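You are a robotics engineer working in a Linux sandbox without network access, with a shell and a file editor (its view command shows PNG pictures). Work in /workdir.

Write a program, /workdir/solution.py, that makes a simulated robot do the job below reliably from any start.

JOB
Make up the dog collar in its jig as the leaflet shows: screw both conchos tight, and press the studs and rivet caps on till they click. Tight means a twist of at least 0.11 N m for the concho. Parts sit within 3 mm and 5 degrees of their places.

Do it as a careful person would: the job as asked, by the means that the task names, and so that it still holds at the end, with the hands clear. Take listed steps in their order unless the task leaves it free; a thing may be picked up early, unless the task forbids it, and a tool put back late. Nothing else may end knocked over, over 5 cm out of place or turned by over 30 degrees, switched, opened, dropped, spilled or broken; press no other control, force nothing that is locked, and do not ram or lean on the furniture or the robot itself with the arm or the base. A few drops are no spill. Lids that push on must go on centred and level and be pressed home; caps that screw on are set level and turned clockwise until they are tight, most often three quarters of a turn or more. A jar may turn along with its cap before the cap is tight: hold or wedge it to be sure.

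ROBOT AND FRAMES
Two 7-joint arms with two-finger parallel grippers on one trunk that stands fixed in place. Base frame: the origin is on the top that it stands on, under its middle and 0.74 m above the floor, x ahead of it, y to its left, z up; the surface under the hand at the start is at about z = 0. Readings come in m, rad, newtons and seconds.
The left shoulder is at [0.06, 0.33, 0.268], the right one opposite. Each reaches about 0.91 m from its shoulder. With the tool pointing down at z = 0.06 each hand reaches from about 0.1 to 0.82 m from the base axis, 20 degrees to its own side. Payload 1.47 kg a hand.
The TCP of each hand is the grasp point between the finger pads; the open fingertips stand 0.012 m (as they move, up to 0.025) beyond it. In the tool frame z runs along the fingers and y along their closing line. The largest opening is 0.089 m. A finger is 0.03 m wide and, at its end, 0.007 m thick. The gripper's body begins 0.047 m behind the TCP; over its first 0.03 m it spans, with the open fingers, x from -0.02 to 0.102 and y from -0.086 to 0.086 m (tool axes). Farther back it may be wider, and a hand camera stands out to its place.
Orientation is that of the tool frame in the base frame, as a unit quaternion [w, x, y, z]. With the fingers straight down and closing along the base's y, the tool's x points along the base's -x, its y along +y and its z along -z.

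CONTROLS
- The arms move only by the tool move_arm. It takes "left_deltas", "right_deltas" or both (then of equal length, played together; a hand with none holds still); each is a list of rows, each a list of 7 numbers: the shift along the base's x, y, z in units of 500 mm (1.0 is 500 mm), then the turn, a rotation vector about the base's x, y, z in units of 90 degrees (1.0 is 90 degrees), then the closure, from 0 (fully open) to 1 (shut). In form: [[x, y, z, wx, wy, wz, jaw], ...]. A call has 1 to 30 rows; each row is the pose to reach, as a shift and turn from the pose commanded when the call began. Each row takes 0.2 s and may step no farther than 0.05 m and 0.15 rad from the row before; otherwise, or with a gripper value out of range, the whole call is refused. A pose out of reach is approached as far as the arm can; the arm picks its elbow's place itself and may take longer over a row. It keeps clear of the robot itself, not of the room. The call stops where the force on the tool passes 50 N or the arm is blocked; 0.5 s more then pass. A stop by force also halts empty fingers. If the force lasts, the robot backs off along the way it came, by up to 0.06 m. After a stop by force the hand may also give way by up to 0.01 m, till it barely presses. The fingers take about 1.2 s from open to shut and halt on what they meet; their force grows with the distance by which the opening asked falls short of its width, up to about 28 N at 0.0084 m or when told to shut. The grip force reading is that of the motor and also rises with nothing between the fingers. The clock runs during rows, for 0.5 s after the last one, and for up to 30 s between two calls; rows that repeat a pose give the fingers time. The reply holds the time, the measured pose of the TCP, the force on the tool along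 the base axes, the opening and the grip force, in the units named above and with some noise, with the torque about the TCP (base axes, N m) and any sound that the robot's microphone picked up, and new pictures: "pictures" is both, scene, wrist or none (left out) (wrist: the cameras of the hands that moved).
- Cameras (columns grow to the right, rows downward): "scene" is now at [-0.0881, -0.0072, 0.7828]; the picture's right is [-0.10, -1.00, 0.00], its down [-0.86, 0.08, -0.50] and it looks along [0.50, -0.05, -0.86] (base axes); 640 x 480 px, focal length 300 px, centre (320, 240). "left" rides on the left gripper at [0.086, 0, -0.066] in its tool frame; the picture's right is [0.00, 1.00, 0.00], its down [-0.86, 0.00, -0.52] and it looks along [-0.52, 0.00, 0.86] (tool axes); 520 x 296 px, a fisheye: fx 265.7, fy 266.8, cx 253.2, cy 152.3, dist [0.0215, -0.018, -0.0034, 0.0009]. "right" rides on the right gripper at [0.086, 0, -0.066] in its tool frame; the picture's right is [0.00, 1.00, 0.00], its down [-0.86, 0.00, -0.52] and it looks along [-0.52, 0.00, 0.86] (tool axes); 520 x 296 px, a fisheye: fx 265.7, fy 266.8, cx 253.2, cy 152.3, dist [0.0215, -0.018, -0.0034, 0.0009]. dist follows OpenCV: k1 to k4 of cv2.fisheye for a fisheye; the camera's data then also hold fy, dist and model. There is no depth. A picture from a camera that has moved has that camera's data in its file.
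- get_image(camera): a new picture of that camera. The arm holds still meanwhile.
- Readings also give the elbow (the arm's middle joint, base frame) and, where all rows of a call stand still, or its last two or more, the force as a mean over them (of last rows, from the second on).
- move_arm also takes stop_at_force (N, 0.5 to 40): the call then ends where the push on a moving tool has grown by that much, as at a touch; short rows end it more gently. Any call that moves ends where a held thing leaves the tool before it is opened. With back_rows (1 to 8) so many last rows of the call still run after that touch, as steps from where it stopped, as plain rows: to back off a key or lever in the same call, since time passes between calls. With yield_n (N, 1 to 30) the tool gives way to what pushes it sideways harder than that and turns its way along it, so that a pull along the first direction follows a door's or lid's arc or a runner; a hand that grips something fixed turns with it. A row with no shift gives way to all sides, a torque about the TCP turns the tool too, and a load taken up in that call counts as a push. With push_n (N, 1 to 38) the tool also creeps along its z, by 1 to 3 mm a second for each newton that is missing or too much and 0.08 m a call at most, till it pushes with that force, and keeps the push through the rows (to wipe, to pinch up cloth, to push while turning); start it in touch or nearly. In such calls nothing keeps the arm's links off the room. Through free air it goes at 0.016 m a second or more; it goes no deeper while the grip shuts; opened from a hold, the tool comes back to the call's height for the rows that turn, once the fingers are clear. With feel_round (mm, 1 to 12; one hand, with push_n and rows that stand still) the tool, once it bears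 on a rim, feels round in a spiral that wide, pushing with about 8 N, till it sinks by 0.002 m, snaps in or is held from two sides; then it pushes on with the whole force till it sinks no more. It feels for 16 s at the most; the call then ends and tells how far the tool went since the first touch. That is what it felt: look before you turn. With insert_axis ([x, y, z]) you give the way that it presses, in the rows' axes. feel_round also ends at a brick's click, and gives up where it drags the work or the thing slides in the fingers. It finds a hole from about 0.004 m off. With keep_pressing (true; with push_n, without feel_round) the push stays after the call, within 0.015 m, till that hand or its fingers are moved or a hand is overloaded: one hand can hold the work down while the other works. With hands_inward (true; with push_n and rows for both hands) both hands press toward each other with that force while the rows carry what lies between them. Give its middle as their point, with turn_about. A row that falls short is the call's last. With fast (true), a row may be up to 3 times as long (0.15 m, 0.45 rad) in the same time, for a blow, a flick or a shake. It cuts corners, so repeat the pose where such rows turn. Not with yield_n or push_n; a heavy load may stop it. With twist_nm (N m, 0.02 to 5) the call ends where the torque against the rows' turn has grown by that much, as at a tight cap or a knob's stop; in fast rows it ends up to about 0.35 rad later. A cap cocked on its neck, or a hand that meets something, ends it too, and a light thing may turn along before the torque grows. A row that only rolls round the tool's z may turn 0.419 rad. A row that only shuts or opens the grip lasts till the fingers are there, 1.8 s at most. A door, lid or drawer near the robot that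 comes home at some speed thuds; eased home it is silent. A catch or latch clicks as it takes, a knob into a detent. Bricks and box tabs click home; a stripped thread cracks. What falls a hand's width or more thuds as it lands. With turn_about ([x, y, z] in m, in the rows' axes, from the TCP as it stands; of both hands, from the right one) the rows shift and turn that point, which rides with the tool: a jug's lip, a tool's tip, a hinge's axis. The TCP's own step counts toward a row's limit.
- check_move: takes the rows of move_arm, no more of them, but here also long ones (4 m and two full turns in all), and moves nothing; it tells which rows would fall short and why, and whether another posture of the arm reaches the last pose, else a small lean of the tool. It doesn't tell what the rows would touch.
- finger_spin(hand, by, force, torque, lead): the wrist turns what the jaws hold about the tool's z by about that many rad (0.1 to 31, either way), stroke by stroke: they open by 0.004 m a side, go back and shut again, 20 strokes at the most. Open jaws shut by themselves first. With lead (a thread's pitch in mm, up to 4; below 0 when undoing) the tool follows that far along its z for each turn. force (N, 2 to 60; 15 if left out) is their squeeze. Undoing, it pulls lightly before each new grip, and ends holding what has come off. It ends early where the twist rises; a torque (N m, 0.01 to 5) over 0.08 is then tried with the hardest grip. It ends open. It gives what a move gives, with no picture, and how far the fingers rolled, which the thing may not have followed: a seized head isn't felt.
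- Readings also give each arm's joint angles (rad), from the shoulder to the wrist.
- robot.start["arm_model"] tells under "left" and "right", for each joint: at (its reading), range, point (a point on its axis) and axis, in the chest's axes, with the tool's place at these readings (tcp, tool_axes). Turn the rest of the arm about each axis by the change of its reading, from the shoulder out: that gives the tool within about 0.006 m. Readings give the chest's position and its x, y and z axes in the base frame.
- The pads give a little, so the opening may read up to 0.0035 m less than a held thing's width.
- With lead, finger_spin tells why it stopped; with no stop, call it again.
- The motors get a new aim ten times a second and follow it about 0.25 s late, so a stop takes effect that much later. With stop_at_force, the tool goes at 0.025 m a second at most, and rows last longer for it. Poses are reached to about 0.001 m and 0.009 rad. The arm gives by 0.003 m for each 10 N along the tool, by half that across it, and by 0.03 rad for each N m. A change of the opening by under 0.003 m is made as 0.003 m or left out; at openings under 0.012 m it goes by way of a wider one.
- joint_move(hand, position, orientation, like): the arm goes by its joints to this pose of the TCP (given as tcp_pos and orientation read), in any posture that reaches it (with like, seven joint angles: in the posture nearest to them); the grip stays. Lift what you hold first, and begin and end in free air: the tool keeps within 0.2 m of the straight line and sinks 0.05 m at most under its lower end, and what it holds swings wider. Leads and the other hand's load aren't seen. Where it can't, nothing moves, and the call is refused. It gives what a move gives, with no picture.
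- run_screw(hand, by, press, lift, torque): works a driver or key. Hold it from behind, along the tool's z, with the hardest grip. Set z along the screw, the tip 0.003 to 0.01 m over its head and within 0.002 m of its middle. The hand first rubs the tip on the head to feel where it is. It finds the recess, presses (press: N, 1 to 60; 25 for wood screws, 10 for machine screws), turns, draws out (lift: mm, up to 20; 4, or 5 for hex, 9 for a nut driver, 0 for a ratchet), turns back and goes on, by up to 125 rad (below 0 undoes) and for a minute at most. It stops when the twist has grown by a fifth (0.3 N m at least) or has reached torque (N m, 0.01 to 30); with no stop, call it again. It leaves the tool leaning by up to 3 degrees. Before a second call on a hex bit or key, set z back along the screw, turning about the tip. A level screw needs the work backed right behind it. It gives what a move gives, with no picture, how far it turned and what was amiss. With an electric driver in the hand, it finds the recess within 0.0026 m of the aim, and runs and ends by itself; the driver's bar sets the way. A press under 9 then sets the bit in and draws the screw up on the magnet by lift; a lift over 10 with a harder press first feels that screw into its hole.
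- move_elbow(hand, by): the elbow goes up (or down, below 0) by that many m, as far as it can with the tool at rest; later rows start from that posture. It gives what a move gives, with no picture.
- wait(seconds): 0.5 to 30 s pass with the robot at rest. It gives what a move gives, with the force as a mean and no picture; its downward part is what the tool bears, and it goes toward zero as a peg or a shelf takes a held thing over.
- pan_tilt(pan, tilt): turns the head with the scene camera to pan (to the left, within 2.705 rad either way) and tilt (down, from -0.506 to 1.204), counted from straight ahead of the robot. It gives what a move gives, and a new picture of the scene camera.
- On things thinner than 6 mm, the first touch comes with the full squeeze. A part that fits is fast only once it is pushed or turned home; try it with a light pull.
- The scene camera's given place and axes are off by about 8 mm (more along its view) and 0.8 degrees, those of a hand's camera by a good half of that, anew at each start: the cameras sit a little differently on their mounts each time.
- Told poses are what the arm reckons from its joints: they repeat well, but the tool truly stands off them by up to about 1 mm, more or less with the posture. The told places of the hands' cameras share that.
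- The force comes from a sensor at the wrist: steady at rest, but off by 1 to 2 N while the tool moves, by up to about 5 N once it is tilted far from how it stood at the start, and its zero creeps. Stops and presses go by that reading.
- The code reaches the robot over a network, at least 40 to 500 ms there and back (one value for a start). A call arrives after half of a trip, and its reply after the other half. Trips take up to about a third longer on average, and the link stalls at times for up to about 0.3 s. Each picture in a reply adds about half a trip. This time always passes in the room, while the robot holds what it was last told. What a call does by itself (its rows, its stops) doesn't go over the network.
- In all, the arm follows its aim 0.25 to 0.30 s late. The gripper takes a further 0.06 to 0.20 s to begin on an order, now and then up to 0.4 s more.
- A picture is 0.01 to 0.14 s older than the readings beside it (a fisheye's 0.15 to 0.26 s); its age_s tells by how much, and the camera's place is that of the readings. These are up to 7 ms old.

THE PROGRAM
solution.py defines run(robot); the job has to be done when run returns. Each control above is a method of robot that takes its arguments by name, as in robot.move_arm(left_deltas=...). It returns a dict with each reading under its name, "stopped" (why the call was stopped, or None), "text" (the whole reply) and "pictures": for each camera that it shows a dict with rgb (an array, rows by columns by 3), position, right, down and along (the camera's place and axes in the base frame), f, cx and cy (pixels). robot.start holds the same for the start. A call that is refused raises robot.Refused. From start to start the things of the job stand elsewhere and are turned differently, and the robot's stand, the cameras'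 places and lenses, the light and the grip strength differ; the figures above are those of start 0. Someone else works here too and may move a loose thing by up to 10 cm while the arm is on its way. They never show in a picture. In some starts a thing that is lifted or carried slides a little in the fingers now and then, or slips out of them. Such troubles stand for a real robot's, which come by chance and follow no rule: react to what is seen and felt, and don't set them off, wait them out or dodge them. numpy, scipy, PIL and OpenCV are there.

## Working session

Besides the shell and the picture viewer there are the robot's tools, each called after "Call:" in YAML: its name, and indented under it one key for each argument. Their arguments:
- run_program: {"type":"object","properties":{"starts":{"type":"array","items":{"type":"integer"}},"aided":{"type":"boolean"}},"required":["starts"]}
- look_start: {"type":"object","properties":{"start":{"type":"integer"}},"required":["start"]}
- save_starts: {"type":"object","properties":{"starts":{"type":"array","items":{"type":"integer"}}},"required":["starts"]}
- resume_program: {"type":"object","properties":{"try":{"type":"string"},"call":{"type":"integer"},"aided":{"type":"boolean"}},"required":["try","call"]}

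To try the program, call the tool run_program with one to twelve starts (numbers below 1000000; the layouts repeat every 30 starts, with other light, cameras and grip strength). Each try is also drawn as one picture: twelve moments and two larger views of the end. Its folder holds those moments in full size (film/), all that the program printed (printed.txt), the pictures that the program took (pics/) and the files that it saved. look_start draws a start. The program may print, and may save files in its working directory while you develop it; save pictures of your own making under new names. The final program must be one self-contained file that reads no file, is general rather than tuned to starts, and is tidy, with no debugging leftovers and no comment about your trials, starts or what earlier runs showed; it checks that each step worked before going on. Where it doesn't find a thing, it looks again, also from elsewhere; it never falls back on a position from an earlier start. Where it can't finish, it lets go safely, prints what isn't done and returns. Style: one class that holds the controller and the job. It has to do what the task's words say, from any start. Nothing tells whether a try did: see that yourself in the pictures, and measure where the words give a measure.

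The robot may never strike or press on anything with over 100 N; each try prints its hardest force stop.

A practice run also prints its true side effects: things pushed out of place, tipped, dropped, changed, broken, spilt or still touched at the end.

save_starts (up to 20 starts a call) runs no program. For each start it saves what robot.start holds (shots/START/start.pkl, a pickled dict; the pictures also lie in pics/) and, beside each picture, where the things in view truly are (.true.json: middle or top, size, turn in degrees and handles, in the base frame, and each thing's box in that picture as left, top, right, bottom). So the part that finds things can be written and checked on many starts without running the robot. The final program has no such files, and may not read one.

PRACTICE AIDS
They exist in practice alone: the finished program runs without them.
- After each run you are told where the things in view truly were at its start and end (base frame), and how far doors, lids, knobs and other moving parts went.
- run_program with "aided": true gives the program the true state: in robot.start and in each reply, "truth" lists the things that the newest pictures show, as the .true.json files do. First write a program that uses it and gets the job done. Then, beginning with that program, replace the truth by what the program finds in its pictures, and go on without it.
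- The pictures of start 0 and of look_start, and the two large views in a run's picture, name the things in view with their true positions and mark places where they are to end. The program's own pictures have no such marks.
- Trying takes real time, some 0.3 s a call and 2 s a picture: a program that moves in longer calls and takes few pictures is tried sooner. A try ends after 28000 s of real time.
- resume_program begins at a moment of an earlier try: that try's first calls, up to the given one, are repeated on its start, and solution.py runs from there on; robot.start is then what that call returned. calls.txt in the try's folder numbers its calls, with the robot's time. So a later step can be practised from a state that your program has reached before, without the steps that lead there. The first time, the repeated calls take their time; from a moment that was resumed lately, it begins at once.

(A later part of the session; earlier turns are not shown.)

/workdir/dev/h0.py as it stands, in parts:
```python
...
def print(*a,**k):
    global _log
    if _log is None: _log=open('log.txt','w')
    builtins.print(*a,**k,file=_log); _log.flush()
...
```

```bash
cd /workdir; wc -l runs/014_start9/log.txt; head -150 runs/014_start9/log.txt | cut -c1-230
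```

```text
584 runs/014_start9/log.txt
== 0 t=0 cpu=0 survey
    mount q 1.19 [279.7  -5.2   0. ] [-0.  0.  0.]
    mount q 1.15 [279.3  -5.4   0. ] [-0.  0.  0.]
    fit bright 18 q 1.12 moved [-2.6 -5.6  0. ] [0.6 0.  0. ]
 board [279.3  -5.4   0. ] [-0.  0.  0.] leaflet [482.   -8.8   0. ] [  0.   0. -59.] mounts [-2.9  2.6  4.2 -0.6  0.2  0.6] [ -2.1  -0.1 -10.7   0.1  -0.    0.3]
   <stud [ 318.3 -235.3   19.7] tilt 90 az 76 q 0.51 d 0.54>
   <stud [ 297.6 -307.8   19.7] tilt 90 az 163 q 0.43 d 0.54>
   <stud [452.3 252.5   6.3] tilt 90 az 139 q 0.25 d 0.25>
   <concho [ 409.1 -232.7    6. ] tilt 159 az 150 q 0.56 d 0.63>
   <stud [293.6 253.2  19.4] tilt 89 az 36 q 0.55 d 0.52>
   <concho [313.7  -0.1  18.9] tilt 0 az 73 q 0.72 d 0.75>
   <cap [412.6 -30.    6.1] tilt 0 az 69 q 0.57 d 0.75>
   <stud [331.  311.7  20. ] tilt 88 az -67 q 0.50 d 0.66>
   <cap [420.4  81.5   6.2] tilt 0 az 33 q 0.62 d 0.73>
   <spool [ 179.8 -430.    22.6] tilt 1 az 47 q 1.04 d 0.00>
   <spool [ 248.6 -430.8   21.2] tilt 1 az 54 q 1.09 d 0.00>
   <spool [ 319.3 -430.6   21.7] tilt 1 az 106 q 0.95 d 0.00>
== 42 t=92 cpu=86 lay strap
    fit bright 1 q 1.30 moved [-0.1  0.2  0. ] [-0.  0.  0.]
 closed 48 right aim [362.3  -5.2  44.3] at [362.1  -5.   44.4] x [0.0, 1.0, 0.0] width 32.8 for 33.0
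    fit bright red 1 q 0.78 moved [0.2 0.2 0.5] [0.1 0.  0. ]
 register 52 [279.5  -5.2   0.5] [0.1 0.  0. ] change [0.2 0.2 0.5] [0.1 0.  0. ]
    fit bright 1 q 1.21 moved [-0.  -0.1 -0.3] [0.2 0.  0. ]
 felt 55 True calls 2 aim [209.5   7.   43.2] at [209.5   7.6  43.2] entered<44.7 grip [-0.3 -0.  19.2]
 let go 56 at [209.5   7.6  43.2] lean 0 strap F [0.0, 0.1, 0.2]
    fit bright 2 q 1.19 moved [ 0.2  0.3 -1.7] [-0.2  0.1  1. ]
 found 61 strap [209.7   7.7  19.8] [-0.1  0.1  1. ] TRUE  [210.   8.  18.] tilt 0 yaw -90.0 err [-0.3 -0.3  1.8] seat [209.5   6.7  20.5]
    fit bright red 2 q 0.94 moved [-0.   0.1  0.1] [-0.1  0.   0. ]
 register 61 [279.5  -5.2   0.6] [-0.  0.  0.] change [-0.   0.1  0.1] [-0.1  0.   0. ]
== 61 t=155 cpu=87 lay plate
    fit yellow 1 q 0.77 moved [-0.1  1.   0. ] [0.1 0.  0. ]
 closed 67 right aim [287.3  70.6  36.4] at [287.3  70.7  36.4] x [-1.0, -0.0, 0.0] width 72.0 for 72.6
    fit bright 1 q 1.08 moved [ 0.5  0.3 -0.5] [0. 0. 0.]
 register 71 [280.   -4.9   0.2] [-0.  0.  0.] change [ 0.5  0.3 -0.5] [0. 0. 0.]
    fit yellow 1 q 0.79 moved [-0.3  0.4  0. ] [0. 0. 0.]
 felt 74 True calls 2 aim [210.3   6.7  39.1] at [210.1   6.6  38.8] entered<40.6 grip [ 0.4  0.4 13.4]
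 let go 75 at [210.1   6.6  38.8] lean 0 plate F [0.2, -0.2, 0.3]
    fit yellow 2 q 0.79 moved [ 0.9 -0.5 -1.8] [-0.1  0.3  1.5]
 found 80 plate [210.6   6.6  21.1] [-0.1  0.3  1.5] TRUE  [211.   7.  21.] tilt 0 yaw -90.0 err [-0.4 -0.4  0.1] seat [210.    7.1  22.2]
    fit bright 2 q 1.30 moved [-0.  -0.4  0.1] [-0.  0.  0.]
 register 80 [279.9  -5.3   0.2] [-0.  0.  0.] change [-0.  -0.4  0.1] [-0.  0.  0.]
== 80 t=186 cpu=88 fasten cap on post 5
 examined 86 <cap [412.3 -29.9   6.8] tilt 0 az -127 q 0.64 d 0.64> TRUE cap [413. -30.   6.] tilt 0 yaw 15.0 err [-0.7  0.1  0.8]
 closed 92 right aim [421.1 -31.1  27.1] at [421.1 -30.7  27.3] x [-0.99, 0.13, 0.0] width 12.8 for 12.6
 holds [ 9.   0.  20.5] [0.0, 0.0, -1.0] direct False margin 9.0
 let go 97 at [384.3 -29.3  39.3] lean -0 <cap [375.3 -29.3  20.2] tilt 0 az 90 q 0.64 d 0.64> F [-0.1, 0.0, -0.1]
== 98 t=219 cpu=92 fasten cap on post 5
 examined 104 <cap [375.1 -29.6  18.4] tilt 0 az 77 q 0.56 d 0.64> TRUE cap [376. -30.  18.] tilt 0 yaw 22.0 err [-0.9  0.4  0.4]
 closed 110 right aim [375.1 -29.7  38.8] at [375.2 -30.1  39.1] x [0.23, 0.97, 0.0] width 12.8 for 12.6
 holds [ 0.4  0.  20.7] [0.0, 0.0, -1.0] direct True margin 9.0
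    fit bright 1 q 1.36 moved [-0.9 -0.1  0.3] [0.1 0.  0. ]
 register 113 [279.1  -5.4   0.5] [0. 0. 0.] change [-0.9 -0.1  0.3] [0.1 0.  0. ]
 felt 115 True calls 2 aim [209.   30.2  49.7] at [209.1  30.1  50.2] entered<53.0 grip [ 0.4  0.  20.7]
 let go 116 at [209.1  30.1  50.2] lean 0 <cap [209.2  30.5  25. ] tilt 0 az -162 q 0.56 d 0.64> F [0.2, 0.1, 0.0]
   . 119 move_arm [212.7  30.3  59. ] [0.1, 0.0, 0.1] right joints allow a turn about the tool's z of: [3.491, -2.618] | stopped in row 6 (right hand): the force on the tool changed by as much as was asked; the commanded pose now 
   . 121 move_arm [213.2  31.   57.1] [-4.8, -10.2, 26.4] right joints allow a turn about the tool's z of: [3.491, -2.793] | heard: snap
 pressed 122 True clicked before False
== 122 t=264 cpu=95 fasten cap on post 6
 examined 129 <cap [420.1  81.8   6.6] tilt 0 az 35 q 0.67 d 0.57> TRUE cap [421.  82.   6.] tilt 0 yaw -172.0 err [-0.9 -0.2  0.6]
 closed 135 right aim [420.5  77.9  26.9] at [420.8  78.   28.8] x [0.09, -1.0, 0.0] width 12.8 for 12.6
 holds [-3.9  0.  22.2] [0.0, 0.0, -1.0] direct True margin 9.0
    fit bright 1 q 1.34 moved [ 0.6  0.5 -0.2] [0. 0. 0.]
 register 138 [279.6  -4.8   0.4] [0.1 0.  0. ] change [ 0.6  0.5 -0.2] [0. 0. 0.]
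   . 140 move_arm [209.9 -21.   52. ] [0.4, 0.1, 0.1] right joints allow a turn about the tool's z of: [0.349, -5.76] | stopped in row 8 (right hand): the force on the tool changed by as much as was asked; the commanded pose now l
 felt 140 True calls 2 aim [209.6 -21.3  51.1] at [209.9 -21.   52. ] entered<54.4 grip [-4.4  0.  22.2]
 let go 141 at [209.9 -21.   52. ] lean 0 <cap [209.8 -16.7  24.9] tilt 0 az 45 q 0.67 d 0.57> F [0.3, 0.0, 0.0]
   . 144 move_arm [206.6 -16.2  58.8] [-0.2, 0.0, 0.6] right joints allow a turn about the tool's z of: [0.349, -5.76] | stopped in row 6 (right hand): the force on the tool changed by as much as was asked; the commanded pose now 
   . 146 move_arm [207.2 -15.3  57.1] [-3.5, -8.7, 24.9] right joints allow a turn about the tool's z of: [0.349, -5.76] | heard: snap
 pressed 147 True clicked before False
== 147 t=313 cpu=99 lay rosette
    fit red 1 q 1.19 moved [0.3 0.3 0. ] [0. 0. 0.]
 closed 153 right aim [ 287.6 -105.1   43.1] at [ 287.7 -105.1   42.6] x [0.71, -0.71, 0.0] width 36.0 for 35.5
    fit bright 1 q 1.12 moved [-0.5  0.7 -0.4] [-0.1  0.   0. ]
 register 157 [279.2  -4.1   0. ] [-0.  0.  0.] change [-0.5  0.7 -0.4] [-0.1  0.   0. ]
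    fit red 1 q 0.95 moved [ 0.2 -0.3  0. ] [0. 0. 0.]
   . 160 move_arm [209.1 103.9  48.6] [0.2, -0.3, 0.0] right joints allow a turn about the tool's z of: [1.571, -5.76] | stopped in row 8 (right hand): the force on the tool changed by as much as was asked; the commanded pose now 
 felt 163 True calls 5 aim [209.  104.1  45.1] at [209.3 103.2  45.3] entered<46.6 grip [ 0.3  0.1 18.6]
 let go 164 at [209.3 103.2  45.3] lean -0 rosette F [0.2, 0.3, -0.2]
    fit red 2 q 1.02 moved [-0.3  0.2 -0.8] [ 0.   0.  -2.3]
 found 169 rosette [209.2 103.2  23.4] [-0.3  0.  -2.3] TRUE  [210. 104.  21.] tilt 0 yaw -90.0 err [-0.8 -0.8  2.4] seat [209.2 103.9  23. ]
    fit bright 2 q 1.15 moved [ 0.2 -0.8  0.4] [0. 0. 0.]
 register 169 [279.4  -4.9   0.4] [0. 0. 0.] change [ 0.2 -0.8  0.4] [0. 0. 0.]
== 169 t=351 cpu=100 fasten concho on post 3
 examined 175 <concho [313.3  -0.1  19. ] tilt 1 az -45 q 0.63 d 0.44> TRUE concho [314.   0.  19.] tilt 0 yaw 5.0 err [-0.7 -0.1  0. ]
 closed 181 right aim [313.5   0.2  38.6] at [313.7   0.3  38.6] x [0.0, -1.0, 0.0] width 24.8 for 25.0
 holds [ 0.1  0.  19.6] [0.0, 0.0, -1.0] direct True margin 9.0
    fit bright 1 q 1.22 moved [-0.1  0.5  0.1] [-0.1  0.   0. ]
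 register 184 [279.2  -4.4   0.5] [-0.1  0.   0. ] change [-0.1  0.5  0.1] [-0.1  0.   0. ]
 felt 186 True calls 2 aim [209.4 103.5  50.6] at [209.1 103.2  51.8] entered<53.4 grip [-0.1  0.  19.6]
 let go 187 at [209.1 103.2  51.8] lean 0 <concho [209.1 103.3  25. ] tilt 0 az 116 q 0.63 d 0.44> F [0.0, 0.3, -0.3]
   . 190 finger_spin [209.1 102.6  50.9] [0.3, 0.0, -0.2] fingers rolled: 15.882 | strokes: 6
   . 192 finger_spin [209.2 103.2  51.9] [0.4, 0.0, -0.4] fingers rolled: 8.57 | strokes: 5 | stopped: the twist at the wrist rose to the torque asked for
== 193 t=500 cpu=104 lay rosette
    fit red 1 q 1.21 moved [-0.5 -0.3  0. ] [0. 0. 0.]
 closed 199 right aim [ 286.8 -165.7   43.1] at [ 287.3 -165.7   43.2] x [-0.0, -1.0, 0.0] width 36.0 for 35.5
    fit bright 1 q 1.21 moved [ 0.5 -0.2  0. ] [0.1 0.  0. ]
 register 203 [279.8  -4.6   0.5] [0. 0. 0.] change [ 0.5 -0.2  0. ] [0.1 0.  0. ]
    fit red 1 q 0.60 moved [-0.5  0.5  0. ] [0. 0. 0.]
 felt 206 True calls 2 aim [210.3 -89.2  46.2] at [210.  -89.2  46. ] entered<47.7 grip [-0.5  0.5 19.2]
 let go 207 at [210.  -89.2  46. ] lean 0 rosette F [0.0, -0.4, -0.1]
    fit red 2 q 0.99 moved [ 0.4  0.5 -1.3] [ 0.   0.  -1.9]
 found 212 rosette [209.9 -88.3  23. ] [-0.   0.  -1.9] TRUE  [210. -88.  21.] tilt 0 yaw -90.0 err [-0.1 -0.3  2. ] seat [209.8 -88.7  23.5]
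    fit bright 2 q 1.25 moved [-0.1 -0.1 -0.1] [-0.1  0.   0. ]
 register 212 [279.6  -4.7   0.4] [-0.1  0.   0. ] change [-0.1 -0.1 -0.1] [-0.1  0.   0. ]
== 212 t=534 cpu=106 fasten concho on post 8
 examined 218 <concho [ 410.4 -232.9    7.2] tilt 0 az 56 q 0.67 d 0.44> TRUE concho [ 411. -233.    7.] tilt 0 yaw -83.0 err [-0.6  0.1  0.2]
 closed 224 right aim [ 419.4 -233.5   26.5] at [ 419.2 -233.8   26.5] x [-1.0, 0.07, 0.0] width 24.8 for 25.0
 holds [ 8.8  0.  19.3] [0.0, 0.0, -1.0] direct False margin 9.0
 let go 229 at [371.  -58.5  38.8] lean 0 <concho [362.5 -60.8  20.4] tilt 0 az 97 q 0.67 d 0.44> F [0.1, -0.2, -0.1]
== 230 t=574 cpu=110 fasten concho on post 8
 examined 236 <concho [362.8 -60.9  18.9] tilt 0 az 180 q 0.72 d 0.44> TRUE concho [363. -61.  19.] tilt 0 yaw -65.0 err [-0.2  0.1 -0.1]
 closed 242 right aim [362.5 -60.9  38.5] at [362.3 -61.   39. ] x [0.97, 0.26, 0.0] width 24.8 for 25.0
 holds [ 0.2  0.  20.1] [0.0, 0.0, -1.0] direct True margin 9.0
    fit bright 1 q 1.29 moved [ 0.2 -0.9  0.2] [0. 0. 0.]
 register 245 [279.8  -5.6   0.6] [-0.  0.  0.] change [ 0.2 -0.9  0.2] [0. 0. 0.]
   . 247 move_arm [210.  -89.   52.1] [0.3, -0.3, 0.5] right joints allow a turn about the tool's z of: [4.363, -3.316] | stopped in row 7 (right hand): the force on the tool changed by as much as was asked; the commanded pose now
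 felt 247 True calls 2 aim [209.7 -89.3  51.1] at [210.  -89.   52.1] entered<53.9 grip [-0.3  0.  20.1]
 let go 248 at [210.  -89.   52.1] lean -0 <concho [209.9 -89.3  25.1] tilt 0 az -0 q 0.72 d 0.44> F [0.4, 0.0, 0.0]
   . 251 finger_spin [209.6 -88.9  50.5] [0.2, -0.2, -0.3] fingers rolled: 19.722 | strokes: 7
   . 253 finger_spin [209.8 -89.   52.3] [0.2, -0.1, -0.4] fingers rolled: 5.428 | strokes: 4 | stopped: the twist at the wrist rose to the torque asked for
== 254 t=714 cpu=113 lay tab
    fit dark 1 q 0.70 moved [0.5 0.4 0. ] [-0.2  0.   0. ]
 closed 260 right aim [360.4 243.   43.8] at [360.6 243.   44.2] x [0.0, 1.0, 0.0] width 22.1 for 22.0
    fit bright 1 q 1.22 moved [-0.5  0.4  0. ] [0. 0. 0.]
 register 264 [279.3  -5.2   0.6] [-0.  0.  0.] change [-0.5  0.4  0. ] [0. 0. 0.]
    fit dark 1 q 0.95 moved [-1.   0.4  0. ] [-0.8  0.   0. ]
 felt 267 True calls 2 aim [210.6 168.4  47.3] at [210.7 168.5  47.8] entered<48.8 grip [14.4 -1.  19.2]
 let go 268 at [210.7 168.5  47.8] lean 0 tab F [-0.2, 0.2, -0.1]
    fit dark 2 q 1.26 moved [ 1.6 -0.1 -3. ] [-0.2 -0.   1.8]
 found 273 tab [211.1 182.8  23.1] [-0.1 -0.   1.8] TRUE  [211. 183.  34.] tilt 0 yaw -90.0 err [  0.1  -0.2 -10.9] seat [209.4 182.8  24.6]
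    fit bright 2 q 1.23 moved [ 0.8  0.3 -0.2] [0.1 0.  0. ]
 register 273 [280.1  -5.    0.4] [0. 0. 0.] change [ 0.8  0.3 -0.2] [0.1 0.  0. ]
== 273 t=748 cpu=114 fasten stud on post 1
 examined 279 <stud [293.9 252.5  19.7] tilt 90 az 38 q 0.43 d 0.49> TRUE stud [294. 252.  19.] tilt 90 yaw -51.0 err [-0.1  0.5  0.7]
 closed 285 right aim [298.9 256.4  40.6] at [299.  256.2  41. ] x [0.79, 0.62, 0.0] width 14.1 for 13.6
 holds [-6.2  0.  21.3] [1.0, 0.0, -0.0] direct False margin 9.0
 let go 291 at [342.6  33.9  37.4] lean 68 <stud [351.3  18.8  20.4] tilt 22 az -60 q 0.43 d 0.49> F [0.2, -0.1, 0.1]
== 292 t=787 cpu=120 fasten stud on post 1
 examined 299 <stud [348.6  21.2  21.1] tilt 0 az 70 q 0.38 d 0.23> TRUE stud [350.  21.  21.] tilt 0 yaw 133.0 err [-1.4  0.2  0.1]
 closed 305 right aim [348.3  21.1  38.5] at [348.7  21.6  38.8] x [0.57, 0.82, 0.0] width 13.6 for 13.6
 holds [-0.6  0.  17.7] [0.0, 0.0, -1.0] direct True margin 9.0
    fit bright 1 q 1.25 moved [-0.7 -0.2  0.4] [-0.  0.  0.]
 register 308 [279.5  -5.2   0.8] [0. 0. 0.] change [-0.7 -0.2  0.4] [-0.  0.  0.]
 felt 310 True calls 2 aim [209.4 173.5  52. ] at [209.6 173.2  52. ] entered<54.8 grip [-0.7  0.  17.7]
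 let go 311 at [209.6 173.2  52. ] lean 0 <stud [209.6 172.5  25.3] tilt 0 az 0 q 0.38 d 0.23> F [0.0, 0.0, -0.3]
   . 314 move_arm [212.9 172.4  67.3] [0.1, -0.3, 0.9] right joints allow a turn about the tool's z of: [3.84, -3.491] | stopped in row 6 (right hand): the force on the tool changed by as much as was asked; the commanded pose now 
 pressed 318 False clicked before False
!! SETBACK 318 fasten the stud on post 1 is not fast
== 318 t=837 cpu=123 fasten stud on post 1
 stands_on True
```

```bash
cd /workdir && cat > dev/lg <<'EOF'
#!/bin/bash
# lg run from to : compact log
sed -n "${2:-1},${3:-\$}p" /workdir/runs/$1/log.txt | grep -v '^    fit\|^ register' | sed -E "s/(left|right) joints allow a turn about the tool's z of: \[[^]]*\] \| //; s/stopped in row ([0-9]+) \((left|right) hand\): the force on the tool changed.*/FORCESTOP r\1/; s/ +/ /g; s/\[ /[/g" | cut -c1-${4:-200}
EOF
chmod +x dev/lg; dev/lg 014_start9 150 400
```

```text
 stands_on True
 . 329 move_arm [212.9 172.2 67.3] [0.0, -0.2, 0.7] FORCESTOP r6
 pressed 333 False clicked before False
!! SETBACK 333 fasten the stud on post 1 is not fast
== 333 t=869 cpu=125 fasten stud on post 1
 stands_on True
 pressed 348 False clicked before False
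!! SETBACK 348 fasten the stud on post 1 is not fast
== 348 t=899 cpu=127 fasten stud on post 1
 stands_on True
 . 359 move_arm [212.5 172.7 67.4] [0.0, -0.1, 1.0] FORCESTOP r6
 pressed 363 False clicked before False
!! SETBACK 363 fasten the stud on post 1 is not fast
== 363 t=932 cpu=129 fasten stud on post 1
 stands_on True
 . 374 move_arm [206.2 172.4 67.3] [-0.4, -0.1, 0.3] FORCESTOP r6
 pressed 378 False clicked before False
!! SETBACK 378 fasten the stud on post 1 is not fast
== 378 t=967 cpu=130 fasten stud on post 1
 stands_on True
 pressed 393 False clicked before False
!! SETBACK 393 fasten the stud on post 1 is not fast
== 393 t=997 cpu=132 fasten stud on post 1
 stands_on True
 pressed 408 False clicked before False
!! SETBACK 408 fasten the stud on post 1 is not fast
== 408 t=1030 cpu=134 fasten stud on post 1
 stands_on True
 pressed 423 False clicked before False
!! SETBACK 423 fasten the stud on post 1 is not fast
== 423 t=1065 cpu=136 fasten stud on post 1
 REFUSED 426 joint_move it found no way there; nothing moved
!! SETBACK 426 fasten stands_on stands_on look_at travel swing command joint_move was refused: it found no way there; nothing moved
== 426 t=1070 cpu=136 fasten stud on post 1
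 examined 432 <stud [329.8 311.1 19.7] tilt 88 az -64 q 0.51 d 0.38> TRUE stud [330. 311. 19.] tilt 90 yaw -154.0 err [-0.2 0.1 0.7]
 closed 438 right aim [332.2 305.5 40.4] at [332.5 305.6 40.3] x [0.44, -0.9, 0.0] width 13.6 for 13.6
 holds [-6.3 0. 20.6] [1.0, 0.0, -0.04] direct False margin 9.0
 let go 444 at [334.2 18.8 37.1] lean 68 <stud [338.6 2.6 20.8] tilt 20 az -75 q 0.51 d 0.38> F [0.5, 0.0, -0.2]
== 445 t=1108 cpu=141 fasten stud on post 1
 examined 452 <stud [337.6 5.1 21.1] tilt 2 az -91 q 0.35 d 0.30> TRUE stud [338. 5. 21.] tilt 0 yaw 115.0 err [-0.4 0.1 0.1]
 closed 458 right aim [337.4 5.2 38.5] at [337.4 4.6 38.4] x [-0.24, 0.97, 0.0] width 13.6 for 13.6
 holds [0.6 0. 17.3] [0.0, 0.0, -1.0] direct True margin 9.0
 . 463 move_arm [210.3 174. 59.7] [0.1, -0.2, -0.1] FORCESTOP r3
 . 466 move_arm [209.9 174.3 59.5] [0.8, -1.0, 1.3] FORCESTOP r5
 . 469 move_arm [209.3 173.3 59.8] [0.5, 0.6, 0.7] FORCESTOP r4
 . 472 move_arm [210.2 174. 59.5] [0.2, -0.1, 0.9] FORCESTOP r5
 . 475 move_arm [209.2 173.3 59.1] [1.3, 0.4, 1.2] FORCESTOP r5
 . 478 move_arm [209.3 174.1 59.2] [1.5, -0.2, 1.7] FORCESTOP r4
 . 481 move_arm [209.7 172.2 59.4] [0.0, 1.9, 1.9] FORCESTOP r5
 . 484 move_arm [210.3 173.7 58.5] [-0.2, -0.1, 1.6] FORCESTOP r4
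 . 487 move_arm [210.9 172.6 58.8] [-1.2, 1.1, 1.1] FORCESTOP r5
 . 490 move_arm [209.9 172.6 58.7] [0.3, 1.2, 1.2] FORCESTOP r5
 . 493 move_arm [209.2 173.4 58.5] [2.0, 0.3, 1.1] FORCESTOP r4
 felt 494 False calls 33 aim [209.8 173.4 51.5] at [209. 173.8 58.7] entered<54.3 grip [0.1 0. 17.3]
 . 497 move_arm [209.5 174.5 58.8] [0.2, -1.4, 1.2] FORCESTOP r4
 . 500 move_arm [209.2 175.8 59.4] [0.0, -1.9, 2.4] FORCESTOP r4
 . 503 move_arm [209.7 173.7 57.9] [0.6, -0.4, 1.1] FORCESTOP r4
 . 506 move_arm [210.4 174.5 58.8] [-0.5, -0.4, 0.8] FORCESTOP r4
 . 509 move_arm [209.6 174.3 58.3] [0.7, -1.1, 1.1] FORCESTOP r4
 . 512 move_arm [209.2 176.6 59.3] [0.4, -2.6, 3.0] FORCESTOP r6
 . 515 move_arm [209.6 173.3 58.2] [0.5, 0.7, 0.7] FORCESTOP r5
 . 518 move_arm [210.3 175. 58.5] [-0.6, -1.9, 1.8] FORCESTOP r5
 . 521 move_arm [210.6 174.3 58.5] [-0.8, -0.7, 0.6] FORCESTOP r3
 . 524 move_arm [209.8 173.9 58.3] [0.3, -0.1, 0.2] FORCESTOP r5
 . 527 move_arm [208.3 175.2 59. ] [1.9, -1.1, 1.6] FORCESTOP r4
 felt 528 False calls 33 aim [209.6 174.6 51.7] at [208.6 175.3 58.8] entered<54.5 grip [-0.8 0. 17.3]
!! SETBACK 528 fasten put_on the stud does not go onto its post
 let go 533 at [350.8 36.6 38.3] lean -0 <stud [350.6 35.8 21. ] tilt 0 az 127 q 0.35 d 0.30> F [0.3, -0.1, 0.3]
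== 535 t=1235 cpu=145 fasten stud on post 1
 examined 541 <stud [350.4 36.6 21.1] tilt 0 az -148 q 0.35 d 0.18> TRUE stud [351. 37. 21.] tilt 0 yaw 93.0 err [-0.6 -0.4 0.1]
!! SETBACK 541 fasten take_part take_part plan_part choose no hand can get there
== 541 t=1248 cpu=148 fasten stud on post 1
 examined 547 <stud [350.7 36.5 21.2] tilt 1 az -43 q 0.37 d 0.30> TRUE stud [351. 37. 21.] tilt 0 yaw 93.0 err [-0.3 -0.5 0.2]
 closed 553 right aim [350.7 36.2 38.5] at [350.7 35.9 38.3] x [0.3, -0.95, 0.0] width 14.1 for 13.6
 holds [-0.3 0. 17.1] [0.0, 0.0, -1.0] direct True margin 9.0
 . 558 move_arm [210.1 176.1 60.7] [0.2, -1.1, 0.8] FORCESTOP r3
 . 561 move_arm [210.2 175.2 60.4] [0.2, -0.2, 0.8] FORCESTOP r4
 . 564 move_arm [209.4 173.9 58.5] [0.8, 1.6, 1.6] FORCESTOP r5
 . 567 move_arm [209.9 174.4 58.2] [-0.2, 0.9, 0.8] FORCESTOP r4
 . 570 move_arm [209.4 174.8 58.2] [0.9, -0.1, 1.0] FORCESTOP r4
 . 573 move_arm [209.8 177.4 59.1] [-0.1, -2.0, 2.4] FORCESTOP r5
 . 576 move_arm [209.7 173.6 58.3] [0.9, 1.2, 1.5] FORCESTOP r5
 . 579 move_arm [210.1 175.3 58. ] [0.4, -0.7, 1.3] FORCESTOP r4
 . 582 move_arm [210.7 174.6 58.2] [-0.9, -0.1, 0.4] FORCESTOP r4
 . 585 move_arm [209.5 174.4 58. ] [1.5, 0.7, 1.2] FORCESTOP r5
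 . 588 move_arm [209.2 175.4 58.1] [2.6, -0.3, 1.0] FORCESTOP r3
 felt 589 False calls 33 aim [209.6 175. 51.3] at [208.8 175.6 58.2] entered<54.1 grip [-1.2 0. 17.1]
 . 592 move_arm [209.5 175.5 58.1] [0.3, -0.6, 0.9] FORCESTOP r4
 . 595 move_arm [209.7 176.6 59. ] [-0.2, -1.6, 1.7] FORCESTOP r4
 . 598 move_arm [210.1 175. 58. ] [-0.5, 0.1, 0.7] FORCESTOP r4
 . 601 move_arm [210.5 175.4 58.2] [-0.7, -0.7, 1.0] FORCESTOP r4
 . 604 move_arm [209.9 175.6 58. ] [0.4, -0.7, 0.6] FORCESTOP r4
 . 607 move_arm [209.9 178.4 59.8] [-0.1, -2.5, 2.7] FORCESTOP r5
 . 610 move_arm [210. 173.8 58.2] [0.2, 1.5, 1.0] FORCESTOP r4
 . 613 move_arm [210.8 176.2 58.7] [-0.3, -1.2, 1.3] FORCESTOP r4
 . 616 move_arm [210.4 174.9 58.1] [-2.3, -0.7, 0.8] FORCESTOP r5
 . 619 move_arm [210.2 174.8 58.1] [0.4, -0.3, 0.7] FORCESTOP r5
 . 622 move_arm [209.1 176.8 58.7] [2.5, -1.5, 1.4] FORCESTOP r4
 felt 623 False calls 33 aim [210. 175.7 51.6] at [209. 176.8 58.8] entered<54.4 grip [-1.5 0. 17.1]
!! SETBACK 623 fasten put_on the stud does not go onto its post
 let go 628 at [351.8 53.4 39.2] lean 0 <stud [351.4 52. 21. ] tilt 0 az -52 q 0.37 d 0.30> F [0.2, -0.2, 0.0]
!! GAVE UP stud on post 1
== 630 t=1378 cpu=153 fasten stud on post 2
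 examined 638 <stud [351.2 52.3 21. ] tilt 1 az -9 q 0.30 d 0.17> TRUE stud [352. 52. 21.] tilt 0 yaw -132.0 err [-0.8 0.3 0. ]
!! SETBACK 638 fasten take_part take_part plan_part choose no hand can get there
== 638 t=1399 cpu=158 fasten stud on post 2
 examined 644 <stud [351.1 52.5 21.6] tilt 3 az -91 q 0.40 d 0.31> TRUE stud [352. 52. 21.] tilt 0 yaw -132.0 err [-0.9 0.5 0.6]
 closed 650 right aim [351.3 52.2 39. ] at [351.3 51.7 38.7] x [-0.24, 0.97, 0.0] width 14.1 for 13.6
 holds [0.5 0. 17.1] [0.0, 0.0, -1.0] direct True margin 9.0
 felt 655 True calls 2 aim [209.9 141.2 47.4] at [209.7 141.1 47.4] entered<50.5 grip [0.6 0. 17.1]
 let go 656 at [209.7 141.1 47.4] lean -0 <stud [209.7 141.7 34.2] tilt 0 az 135 q 0.40 d 0.31> F [0.5, -0.4, -0.1]
 . 663 move_arm [212.9 141. 74.9] [0.7, -0.4, 0.0] heard: snap
 pressed 663 True clicked before False
== 663 t=1448 cpu=162 fasten stud on post 4
 examined 669 <stud [321.1 -234.5 20.7] tilt 87 az 75 q 0.41 d 0.37> TRUE stud [321. -235. 19.] tilt 90 yaw -13.0 err [0.1 0.5 1.7]
 closed 675 right aim [322.8 -228.5 41.2] at [322.6 -228.7 41.6] x [0.26, 0.96, 0.0] width 14.1 for 13.6
 holds [-6.1 0. 20.9] [1.0, -0.0, -0.06] direct False margin 9.0
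 let go 680 at [325.7 7.6 38.5] lean 64 <stud [314.3 19.1 20.9] tilt 23 az 135 q 0.41 d 0.37> F [0.5, -0.5, -0.3]
== 681 t=1491 cpu=168 fasten stud on post 4
 examined 688 <stud [317.1 17.3 21.1] tilt 1 az -105 q 0.36 d 0.25> TRUE stud [317. 17. 21.] tilt 0 yaw -28.0 err [0.1 0.3 0.1]
 closed 694 right aim [316.7 16.9 38.5] at [316.7 16.9 38.7] x [0.71, 0.7, 0.0] width 14.1 for 13.6
 holds [-0. 0. 17.6] [0.0, 0.0, -1.0] direct True margin 9.0
 . 699 move_arm [210.1 66.1 47.6] [0.4, -0.4, 0.4] FORCESTOP r7
 felt 699 True calls 2 aim [210. 66. 47.7] at [210.1 66.1 47.6] entered<50.8 grip [-0.3 0. 17.6]
 let go 700 at [210.1 66.1 47.6] lean 0 <stud [210.1 65.9 33.9] tilt 0 az -135 q 0.36 d 0.25> F [0.4, -0.4, -0.1]
 . 703 move_arm [213.4 66.5 63.2] [0.5, 0.0, 0.2] FORCESTOP r6
 . 704 move_arm [213.8 67.5 61.8] [-1.5, -5.8, 16.1] heard: snap
 pressed 705 True clicked before False
== 705 t=1536 cpu=171 fasten stud on post 7
 examined 711 <stud [296.8 -308.1 19.9] tilt 89 az 163 q 0.41 d 0.53> TRUE stud [297. -308. 19.] tilt 90 yaw -111.0 err [-0.2 -0.1 0.9]
 closed 719 left aim [290.7 -306.4 40.7] at [290.9 -306.8 40.2] x [-0.96, 0.29, 0.0] width 14.1 for 13.6
 holds [-6. 0. 20.3] [1.0, -0.0, -0.02] direct False margin 9.0
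 let go 725 at [292. -36.6 38.3] lean 64 <stud [278.5 -44.3 20.6] tilt 25 az -150 q 0.41 d 0.53> F [0.9, 0.5, -0.4]
== 726 t=1587 cpu=183 fasten stud on post 7
 examined 733 <stud [282.1 -42.8 21.3] tilt 1 az 29 q 0.31 d 0.19> TRUE stud [282. -43. 21.] tilt 0 yaw 7.0 err [0.1 0.2 0.3]
 closed 739 left aim [282.2 -42.8 38.7] at [282.1 -42.6 38.7] x [-0.01, -1.0, 0.0] width 14.1 for 13.6
 holds [0.2 0. 17.4] [0.0, 0.0, -1.0] direct True margin 9.0
 felt 744 True calls 2 aim [210.2 -49.8 47.4] at [210.2 -50. 47.9] entered<50.5 grip [0.4 0. 17.4]
 let go 745 at [210.2 -50. 47.9] lean -0 <stud [210.2 -50.4 33.8] tilt 0 az -90 q 0.31 d 0.19> F [0.6, 1.6, -0.1]
 . 748 move_arm [206.9 -50.7 63.5] [0.5, 1.6, 0.1] FORCESTOP r6
 pressed 752 False clicked before False
!! SETBACK 752 fasten the stud on post 7 is not fast
== 752 t=1634 cpu=187 fasten stud on post 7
 stands_on True
 . 763 move_arm [206.9 -50.6 63.5] [0.4, 1.5, 0.3] FORCESTOP r6
 pressed 767 False clicked before False
!! SETBACK 767 fasten the stud on post 7 is not fast
== 767 t=1666 cpu=188 fasten stud on post 7
 stands_on False
 REFUSED 776 joint_move it found no way there; nothing moved
!! SETBACK 776 fasten examine examine look_at travel swing command joint_move was refused: it found no way there; nothing moved
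== 776 t=1686 cpu=193 fasten stud on post 7
 examined 782 <stud [258. -314.5 19.6] tilt 90 az -84 q 0.49 d 0.37> TRUE stud [258. -314. 19.] tilt 90 yaw -175.0 err [-0. -0.5 0.6]
 closed 788 left aim [258.5 -320.6 40.5] at [259.3 -320.7 40. ] x [0.11, -0.99, 0.0] width 14.1 for 13.6
 holds [-6.4 0. 20.4] [1.0, -0.0, -0.0] direct False margin 9.0
 REFUSED 790 joint_move it found no way there; nothing moved
!! SETBACK 790 fasten set_down travel swing command joint_move was refused: it found no way there; nothing moved
 let go 796 at [281.6 -36. 36.9] lean 68 <stud [267.3 -44.3 20.5] tilt 22 az -150 q 0.49 d 0.37> F [1.0, 0.7, -0.6]
== 798 t=1730 cpu=200 fasten stud on post 7
 examined 807 <stud [269.7 -42.1 21.2] tilt 1 az 157 q 0.31 d 0.15> TRUE stud [270. -42. 21.] tilt 0 yaw 52.0 err [-0.3 -0.1 0.2]
 closed 813 left aim [269. -42.7 38.6] at [269.3 -42.7 38.9] x [0.99, 0.13, 0.0] width 14.1 for 13.6
 holds [-0.3 0. 17.7] [0.0, 0.0, -1.0] direct True margin 9.0
 . 818 move_arm [211. -52.9 61.7] [-0.6, 2.5, 2.7] FORCESTOP r5
 . 821 move_arm [211.1 -52.1 59.9] [0.5, 1.3, 0.5] FORCESTOP r4
 . 824 move_arm [210.9 -52.6 59.6] [0.3, 1.2, 1.0] FORCESTOP r4
 . 827 move_arm [210.9 -52.3 59.7] [0.2, 1.3, 0.6] FORCESTOP r3
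 . 830 move_arm [210.6 -53.1 59.7] [0.2, 1.8, 0.9] FORCESTOP r4
 . 833 move_arm [210.8 -52.2 59.7] [0.1, 1.2, 0.3] FORCESTOP r4
 . 836 move_arm [211.1 -55.6 57.7] [0.5, 1.7, 1.4] FORCESTOP r7
 . 839 move_arm [211.5 -53.4 58.1] [0.4, 0.4, 0.7] FORCESTOP r3
 . 842 move_arm [211.4 -54.1 57.6] [-0.1, 1.1, 0.7] FORCESTOP r4
 . 845 move_arm [210.8 -53.2 58.5] [0.0, -0.8, 1.8] FORCESTOP r5
 . 848 move_arm [210.1 -53. 57.8] [0.5, -0.6, 1.0] FORCESTOP r4
 felt 849 False calls 33 aim [210.5 -50.7 47.3] at [210.4 -53.9 57.4] entered<50.4 grip [0.5 0. 17.7]
 . 852 move_arm [210.6 -52.9 57.7] [0.1, -0.1, 0.5] FORCESTOP r4
 . 855 move_arm [210.9 -53.1 57.7] [0.2, 0.1, 0.7] FORCESTOP r5
 . 858 move_arm [210.3 -53. 57.8] [0.6, -0.5, 0.6] FORCESTOP r3
 . 861 move_arm [210.8 -53.1 57.6] [0.0, 0.5, 0.6] FORCESTOP r4
 . 864 move_arm [209.5 -52.8 57.9] [1.5, -1.0, 0.8] FORCESTOP r3
 . 867 move_arm [210.6 -52. 58.6] [1.2, -0.8, 1.3] FORCESTOP r4
 . 870 move_arm [210.5 -52.9 57.7] [0.4, -0.9, 0.8] FORCESTOP r3
 . 873 move_arm [210.9 -52.5 58. ] [0.1, 0.1, 0.8] FORCESTOP r4
 . 876 move_arm [210.8 -52.9 57.8] [-0.1, -0.2, 0.7] FORCESTOP r3
 . 879 move_arm [210.1 -52.6 58. ] [1.5, -0.9, 0.8] FORCESTOP r3
 . 882 move_arm [209.7 -52.5 57.9] [0.7, 0.0, 1.1] FORCESTOP r4
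 felt 883 False calls 33 aim [210.2 -50.6 47.6] at [210.4 -52.9 57.4] entered<50.7 grip [0.1 0. 17.7]
!! SETBACK 883 fasten put_on the stud does not go onto its post
 let go 888 at [279.2 -28.8 38.8] lean 0 <stud [279.2 -28.7 20.4] tilt 0 az -135 q 0.31 d 0.15> F [0.7, 1.3, -0.6]
== 890 t=1862 cpu=206 fasten stud on post 7
 examined 896 <stud [279.4 -23.6 21.7] tilt 1 az 111 q 0.33 d 0.41> TRUE stud [279. -23. 21.] tilt 0 yaw 130.0 err [0.4 -0.6 0.7]
 closed 902 left aim [277.8 -19.9 39.1] at [278.4 -19.9 38.5] x [0.36, -0.93, 0.0] width 14.1 for 13.6
 holds [3.8 0. 16.8] [0.0, 0.0, -1.0] direct True margin 9.0
 . 907 move_arm [211.2 -58.7 60. ] [0.2, 1.9, 1.1] FORCESTOP r5
 . 910 move_arm [210.9 -59. 58.9] [0.4, 0.6, 0.7] FORCESTOP r4
 . 913 move_arm [210.6 -59.4 58.2] [0.4, 0.2, 0.5] FORCESTOP r3
 . 916 move_arm [210.8 -59.3 58.6] [0.4, 0.3, 0.5] FORCESTOP r4
 . 919 move_arm [210.6 -59.4 58.2] [0.6, 0.5, 0.1] FORCESTOP r4
 . 922 move_arm [210.5 -59.4 58.1] [0.4, 0.6, 0.1] FORCESTOP r5
 . 925 move_arm [210.5 -59.8 58. ] [0.7, 0.5, 0.1] FORCESTOP r3
 . 928 move_arm [211.5 -59.2 58.6] [0.4, 0.6, 0.3] FORCESTOP r4
 . 931 move_arm [211.3 -59.5 58.3] [0.4, 0.1, 0.8] FORCESTOP r3
 . 934 move_arm [210.4 -59.8 58.1] [0.8, 0.0, 0.6] FORCESTOP r4
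 . 937 move_arm [209.8 -59.3 58.2] [0.6, 0.4, -0.2] FORCESTOP r4
 felt 938 False calls 33 aim [210.2 -53.8 46.7] at [210.1 -60.3 57.7] entered<49.8 grip [4. 0. 16.8]
 . 944 move_arm [210.8 -57.9 56.9] [0.3, 0.7, 1.6] FORCESTOP r5
 . 947 move_arm [210.7 -56.9 56.8] [0.7, -0.7, 1.7] FORCESTOP r4
 . 950 move_arm [212. -56.9 57.5] [0.6, -0.1, 2.5] FORCESTOP r4
 . 953 move_arm [210.7 -57.3 56.9] [1.3, 0.0, 1.6] FORCESTOP r5
 . 956 move_arm [211.6 -56.5 57.4] [0.7, -0.2, 2.3] FORCESTOP r4
 . 959 move_arm [211.3 -57.7 56.2] [0.7, -0.1, 2.0] FORCESTOP r5
 . 962 move_arm [212. -56.7 57.1] [-0.1, -0.5, 2.6] FORCESTOP r5
 . 965 move_arm [211.7 -56.5 56.7] [-0.1, -1.1, 2.2] FORCESTOP r4
 . 968 move_arm [210.4 -56.9 56.5] [0.9, -1.4, 1.7] FORCESTOP r5
 . 971 move_arm [210.9 -57. 56.8] [1.2, -0.7, 2.6] FORCESTOP r6
 felt 972 False calls 33 aim [210.6 -54.9 47. ] at [210.7 -57.7 55.9] entered<50.1 grip [4.5 0. 16.8]
!! SETBACK 972 fasten put_on the stud does not go onto its post
 let go 977 at [279.4 -48.9 38.5] lean 0 <stud [279.4 -44.4 20.7] tilt 0 az 0 q 0.33 d 0.41> F [0.9, 1.8, -0.9]
== 979 t=1989 cpu=211 fasten stud on post 7
 examined 985 <stud [284.2 -43.6 19.6] tilt 88 az -92 q 0.42 d 0.39> TRUE stud [284. -43. 19.] tilt 90 yaw -179.0 err [0.2 -0.6 0.6]
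 closed 991 left aim [283.8 -51.4 40.1] at [284.2 -51.5 40. ] x [-0.03, -1.0, -0.09] width 13.6 for 13.6
 holds [-6.4 0. 21. ] [0.99, 0.0, -0.12] direct False margin 9.0
 REFUSED 993 joint_move it found no way there; nothing moved
!! SETBACK 993 fasten set_down travel swing command joint_move was refused: it found no way there; nothing moved
 let go 998 at [282.3 -56.9 39.2] lean 60 <stud [267.8 -60.7 20.7] tilt 23 az -165 q 0.42 d 0.39> F [0.8, 1.3, -0.9]
== 1000 t=2031 cpu=217 fasten stud on post 7
 examined 1011 <stud [271.3 -60.2 21.5] tilt 1 az 71 q 0.24 d 0.26> TRUE stud [271. -60. 21.] tilt 0 yaw -178.0 err [0.3 -0.2 0.5]
 closed 1017 left aim [271.4 -60.3 38.9] at [271.3 -60.6 38.9] x [0.56, 0.83, 0.0] width 14.1 for 13.6
 holds [0.3 0. 17.4] [0.0, 0.0, -1.0] direct True margin 9.0
```

```bash
cd /workdir && cat > dev/rr.py <<'EOF'
"""dev: read records"""
import pickle,sys,numpy as np,cv2
np.set_printoptions(precision=1,suppress=True,linewidth=200)
def load(run):
    out={}
    with open(f'/workdir/runs/{run}/rec.pkl','rb') as f:
        while True:
            try: n,name,kw,o=pickle.load(f); out[n]=(name,kw,o)
            except EOFError: return out
def hand_of(kw): return kw.get('hand') or ('left' if 'left_deltas' in kw else 'right')
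def line(n,name,kw,o):
    h=hand_of(kw)
    if 'refused' in o: return f'{n} {name} REFUSED'
    rows=kw.get(h+'_deltas'); opt={k:v for k,v in kw.items() if k not in(h+'_deltas','hand','position','orientation','like')}
    d=f'{len(rows)}r{np.array(rows[-1][:3])*500}' if rows else ''
    odd=[l[:70] for l in o['text'].split('\n') if not l.startswith(('time','left','right','chest','head','truth','picture'))]
    return f"{n} {o['time']:.1f} {h[0]} {name[:5]} {d} {opt or ''} p{np.array(o[h+'_tcp_pos'])*1000} F{np.array(o[h+'_wrist_force'])} w{o[h+'_width']*1000:.1f} g{o[h+'_gripper_force']} {' | '.join(odd)}".replace('  ',' ').replace('[ ','[')
if __name__=='__main__':
    R=load(sys.argv[1])
    for r in sys.argv[2:]:
        a,b=map(int,r.split('-'))
        for n in range(a,b+1):
            if n in R: print(line(n,*R[n]))
        print()
EOF
dev/py rr.py 014_start9 117-122 310-318 329-333 656-663 701-705 746-752; dev/py -c "
from rr import *
R=load('014_start9'); print(R[316][2]['text']); print(R[426][1]); print(R[425][2]['text'])"
```

```text
117 254.8 r move_ 2r[0.3 0.3 25.6] p[209.1 30.4 75.7] F[-0.2 0.2 0.1] w22.1 g0.0 
118 257.0 r move_ 7r[3.5 -0. -6. ] p[212.3 30.8 69.1] F[0.1 0. 0.3] w0.0 g23.0 
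119 259.2 r move_ 6r[0.2 -0.2 -11.5] {'stop_at_force': 4} p[212.7 30.3 59. ] F[0.1 0. 0.1] w0.0 g22.7 stopped in row 6 (right hand): the force on the tool changed by as muc
120 261.2 r move_ 6r[0. 0. 0.] {'push_n': 16} p[213.3 31.  58.1] F[-3.2 -5.7 16.4] w0.0 g22.1 
121 263.2 r move_ 6r[0. 0. 0.] {'push_n': 26} p[213.2 31.  57.1] F[-4.8 -10.2 26.4] w0.0 g23.0 heard: snap
122 264.4 r move_ 2r[0.  0. 32.2] p[212.8 30.3 78.6] F[0.  0.2 -0.2] w0.0 g22.8 

310 821.6 r move_ 7r[-0.6 0.1 -6.5] {'stop_at_force': 4.5} p[209.6 173.2 52. ] F[0.7 -0.7 -0.4] w13.6 g27.8 
311 823.6 r move_ 4r[0. 0. 0.] p[209.3 173.4 52.2] F[0.  0. -0.3] w22.7 g0.0 
312 824.8 r move_ 2r[0.6 -1. 31.5] p[209.3 172.1 83. ] F[0.1 -0.2 -0.2] w22.7 g0.0 
313 827.1 r move_ 7r[3.5 0. -6. ] p[213.8 172.5 77.5] F[0.4 -0.2 -0.3] w0.0 g23.0 
314 829.3 r move_ 6r[-0.5 -0. -11.5] {'stop_at_force': 4} p[212.9 172.4 67.3] F[0.1 -0.3 0.9] w0.0 g22.7 stopped in row 6 (right hand): the force on the tool changed by as muc
315 831.4 r move_ 6r[0. 0. 0.] {'push_n': 16} p[213.8 176.1 66.5] F[-1. -3.5 17.2] w0.0 g22.8 
316 833.4 r move_ 6r[0. 0. 0.] {'push_n': 26} p[214.3 177.  66.4] F[-2.1 -7.5 26.6] w0.0 g22.6 
317 835.4 r move_ 6r[0. 0. 0.] {'push_n': 36} p[217.8 180.3 66.4] F[2.3 -5.5 34.2] w0.0 g22.1 
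318 836.6 r move_ 2r[0.  0. 31.1] p[212.9 172.4 74. ] F[0.2 0.1 -0.5] w0.0 g22.5 

329 861.7 r move_ 6r[-0.  0.3 -11.5] {'stop_at_force': 4} p[212.9 172.2 67.3] F[0. -0.2 0.7] w0.0 g23.0 stopped in row 6 (right hand): the force on the tool changed by as muc
330 863.7 r move_ 6r[0. 0. 0.] {'push_n': 16} p[214.2 175.3 66.3] F[-1.1 -3.8 16.7] w0.0 g23.1 
331 865.7 r move_ 6r[0. 0. 0.] {'push_n': 26} p[214.8 177.2 66.5] F[-1.4 -7.5 26.6] w0.0 g22.1 
332 867.7 r move_ 6r[0. 0. 0.] {'push_n': 36} p[217. 180.1 66.3] F[-0.2 -6.4 35. ] w0.0 g22.8 
333 868.9 r move_ 2r[0.  0. 31.2] p[213.2 171.9 74.1] F[-0.2 -0.7 -0.6] w0.0 g22.7 

656 1435.0 r move_ 4r[0. 0. 0.] p[209.8 141.1 47.4] F[0.5 -0.4 -0.1] w22.7 g0.0 
657 1436.1 r move_ 2r[-0.  0.4 32.2] p[209.2 142.  80.2] F[0.4 -0.3 -0.4] w22.7 g0.0 
658 1438.3 r move_ 7r[3.5 -0. -6. ] p[212.9 142.  74. ] F[0.6 -0.4 -0.2] w0.0 g22.9 
659 1440.3 r move_ 6r[0.2 -0.2 -11.5] {'stop_at_force': 4} p[213.2 141.9 63.3] F[0.8 -0.6 1.7] w0.0 g23.3 
660 1442.3 r move_ 6r[0. 0. 0.] {'push_n': 16} p[213.7 143.7 62. ] F[-1.2 -3.9 16. ] w0.0 g22.5 
661 1444.3 r move_ 6r[0. 0. 0.] {'push_n': 26} p[213.9 143.8 61.8] F[-2.7 -7.6 24.6] w0.0 g22.3 
662 1446.3 r move_ 6r[0. 0. 0.] {'push_n': 36} p[214. 144.  61.6] F[-4.4 -13.6 36.5] w0.0 g22.4 
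663 1447.5 r move_ 2r[0. 0. 32.] p[212.9 141.  74.9] F[0.7 -0.4 0. ] w0.0 g22.8 heard: snap

701 1528.7 r move_ 2r[-0. -0.3 31.8] p[209.6 65.7 79.4] F[0.8 0. -0.1] w22.7 g0.0 
702 1530.9 r move_ 7r[3.5 -0. -6. ] p[213.3 65.3 72.9] F[0.4 -0.4 -0.2] w0.0 g22.8 
703 1533.3 r move_ 6r[0.2  0.4 -11.5] {'stop_at_force': 4} p[213.4 66.5 63.2] F[0.5 0. 0.2] w0.0 g22.8 stopped in row 6 (right hand): the force on the tool changed by as muc
704 1535.2 r move_ 6r[0. 0. 0.] {'push_n': 16} p[213.8 67.5 61.8] F[-1.5 -5.8 16.1] w0.0 g22.7 heard: snap
705 1536.5 r move_ 2r[0.  0. 31.6] p[213.  65.9 86.7] F[0.7 -0.3 -0.2] w0.0 g22.4 

746 1622.9 l move_ 2r[-0.2 -0.5 31.9] p[209.8 -50.6 79.9] F[0.4 1.5 -0.1] w22.7 g0.0 
747 1625.1 l move_ 7r[-3.5 0. -6. ] p[206.7 -50.2 73.4] F[0.2 1.4 -0.1] w0.0 g22.7 
748 1627.3 l move_ 6r[-0.  -0.1 -11.5] {'stop_at_force': 4} p[206.9 -50.7 63.5] F[0.5 1.6 0.1] w0.0 g22.3 stopped in row 6 (left hand): the force on the tool changed by as much
749 1629.2 l move_ 6r[0. 0. 0.] {'push_n': 16} p[208.1 -53.  62.4] F[-1.1 6.4 16.3] w0.0 g22.7 
750 1631.2 l move_ 6r[0. 0. 0.] {'push_n': 26} p[208.5 -53.3 62.3] F[-1.8 9.2 26.1] w0.0 g22.7 
751 1633.2 l move_ 6r[0. 0. 0.] {'push_n': 36} p[208.8 -54.1 62.2] F[-3.9 12.7 37.1] w0.0 g22.8 
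752 1634.4 l move_ 2r[0.  0. 31.1] p[207.1 -50.2 75.3] F[0.8 1.1 -0.5] w0.0 g22.6 

time: 833.4
left_tcp_pos: [0.2183, 0.5217, 0.2503]
left_orientation: [-0.001, 0.878, -0.478, 0.0]
left_wrist_force: [0.7, 1.0, -0.3]
left_mean force: [0.74, 1.04, -0.34]
left_torque: [-0.16, 0.1, 0.0]
left_width: 0.0888
left_gripper_force: 0.1
left_joint angles: [-0.848, -0.82, -0.024, 2.641, -0.019, 1.321, -1.857]
left_elbow: [-0.059, 0.1972, 0.506]
right_tcp_pos: [0.2143, 0.177, 0.0664]
right_orientation: [-0.004, 0.706, 0.708, 0.005]
right_wrist_force: [-2.1, -7.5, 26.6]
right_mean force: [-1.93, -6.85, 25.05]
right_torque: [-0.18, 0.12, 0.04]
right_width: 0.0
right_gripper_force: 22.6
right_joint angles: [1.264, 0.41, 0.012, 2.002, -0.005, 0.719, -0.295]
right_elbow: [0.1091, -0.1729, 0.516]
right joints allow a turn about the tool's z of: [3.84, -3.491]
chest position: [-0.0001, 0.0, 0.268]
chest axes: [[1.0, 0.0, 0.0002], [0.0, 1.0, 0.0002], [-0.0002, -0.0002, 1.0]]
head pan, tilt: [0.002, 1.1]
{'hand': 'right', 'position': [0.14856749627122623, 0.1674267480604773, 0.10175508792604149], 'orientation': [0.0, 0.8660254037844386, 0.4999999999999999, 0.0], 'like': [1.3943651710466458, 0.28047122240625283, -2.3143638834359284e-17, 2.072460971053896, 1.9443802338062277e-07, 0.7886632049092182, 0.347218925593]}
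time: 1069.8
left_tcp_pos: [0.2183, 0.5218, 0.2502]
left_orientation: [-0.001, 0.878, -0.478, -0.001]
left_wrist_force: [0.7, 1.3, -0.5]
left_mean force: [0.66, 1.32, -0.56]
left_torque: [-0.22, 0.11, 0.0]
left_width: 0.0888
left_gripper_force: 0.0
left_joint angles: [-0.846, -0.82, -0.026, 2.641, -0.021, 1.321, -1.855]
left_elbow: [-0.059, 0.1972, 0.506]
right_tcp_pos: [0.2041, 0.1117, 0.1019]
right_orientation: [0.001, 0.966, 0.258, -0.001]
right_wrist_force: [0.2, 0.0, 0.0]
right_mean force: [0.25, 0.25, -0.06]
right_torque: [-0.01, 0.06, 0.0]
right_width: 0.0888
right_gripper_force: 0.0
right_joint angles: [1.278, 0.168, -0.023, 2.229, 0.007, 0.749, 0.73]
right_elbow: [0.0901, -0.234, 0.5481]
right joints allow a turn about the tool's z of: [2.269, -3.84]
chest position: [-0.0001, 0.0, 0.268]
chest axes: [[1.0, 0.0, 0.0], [0.0, 1.0, 0.0], [0.0, 0.0, 1.0]]
head pan, tilt: [0.002, 1.1]
```

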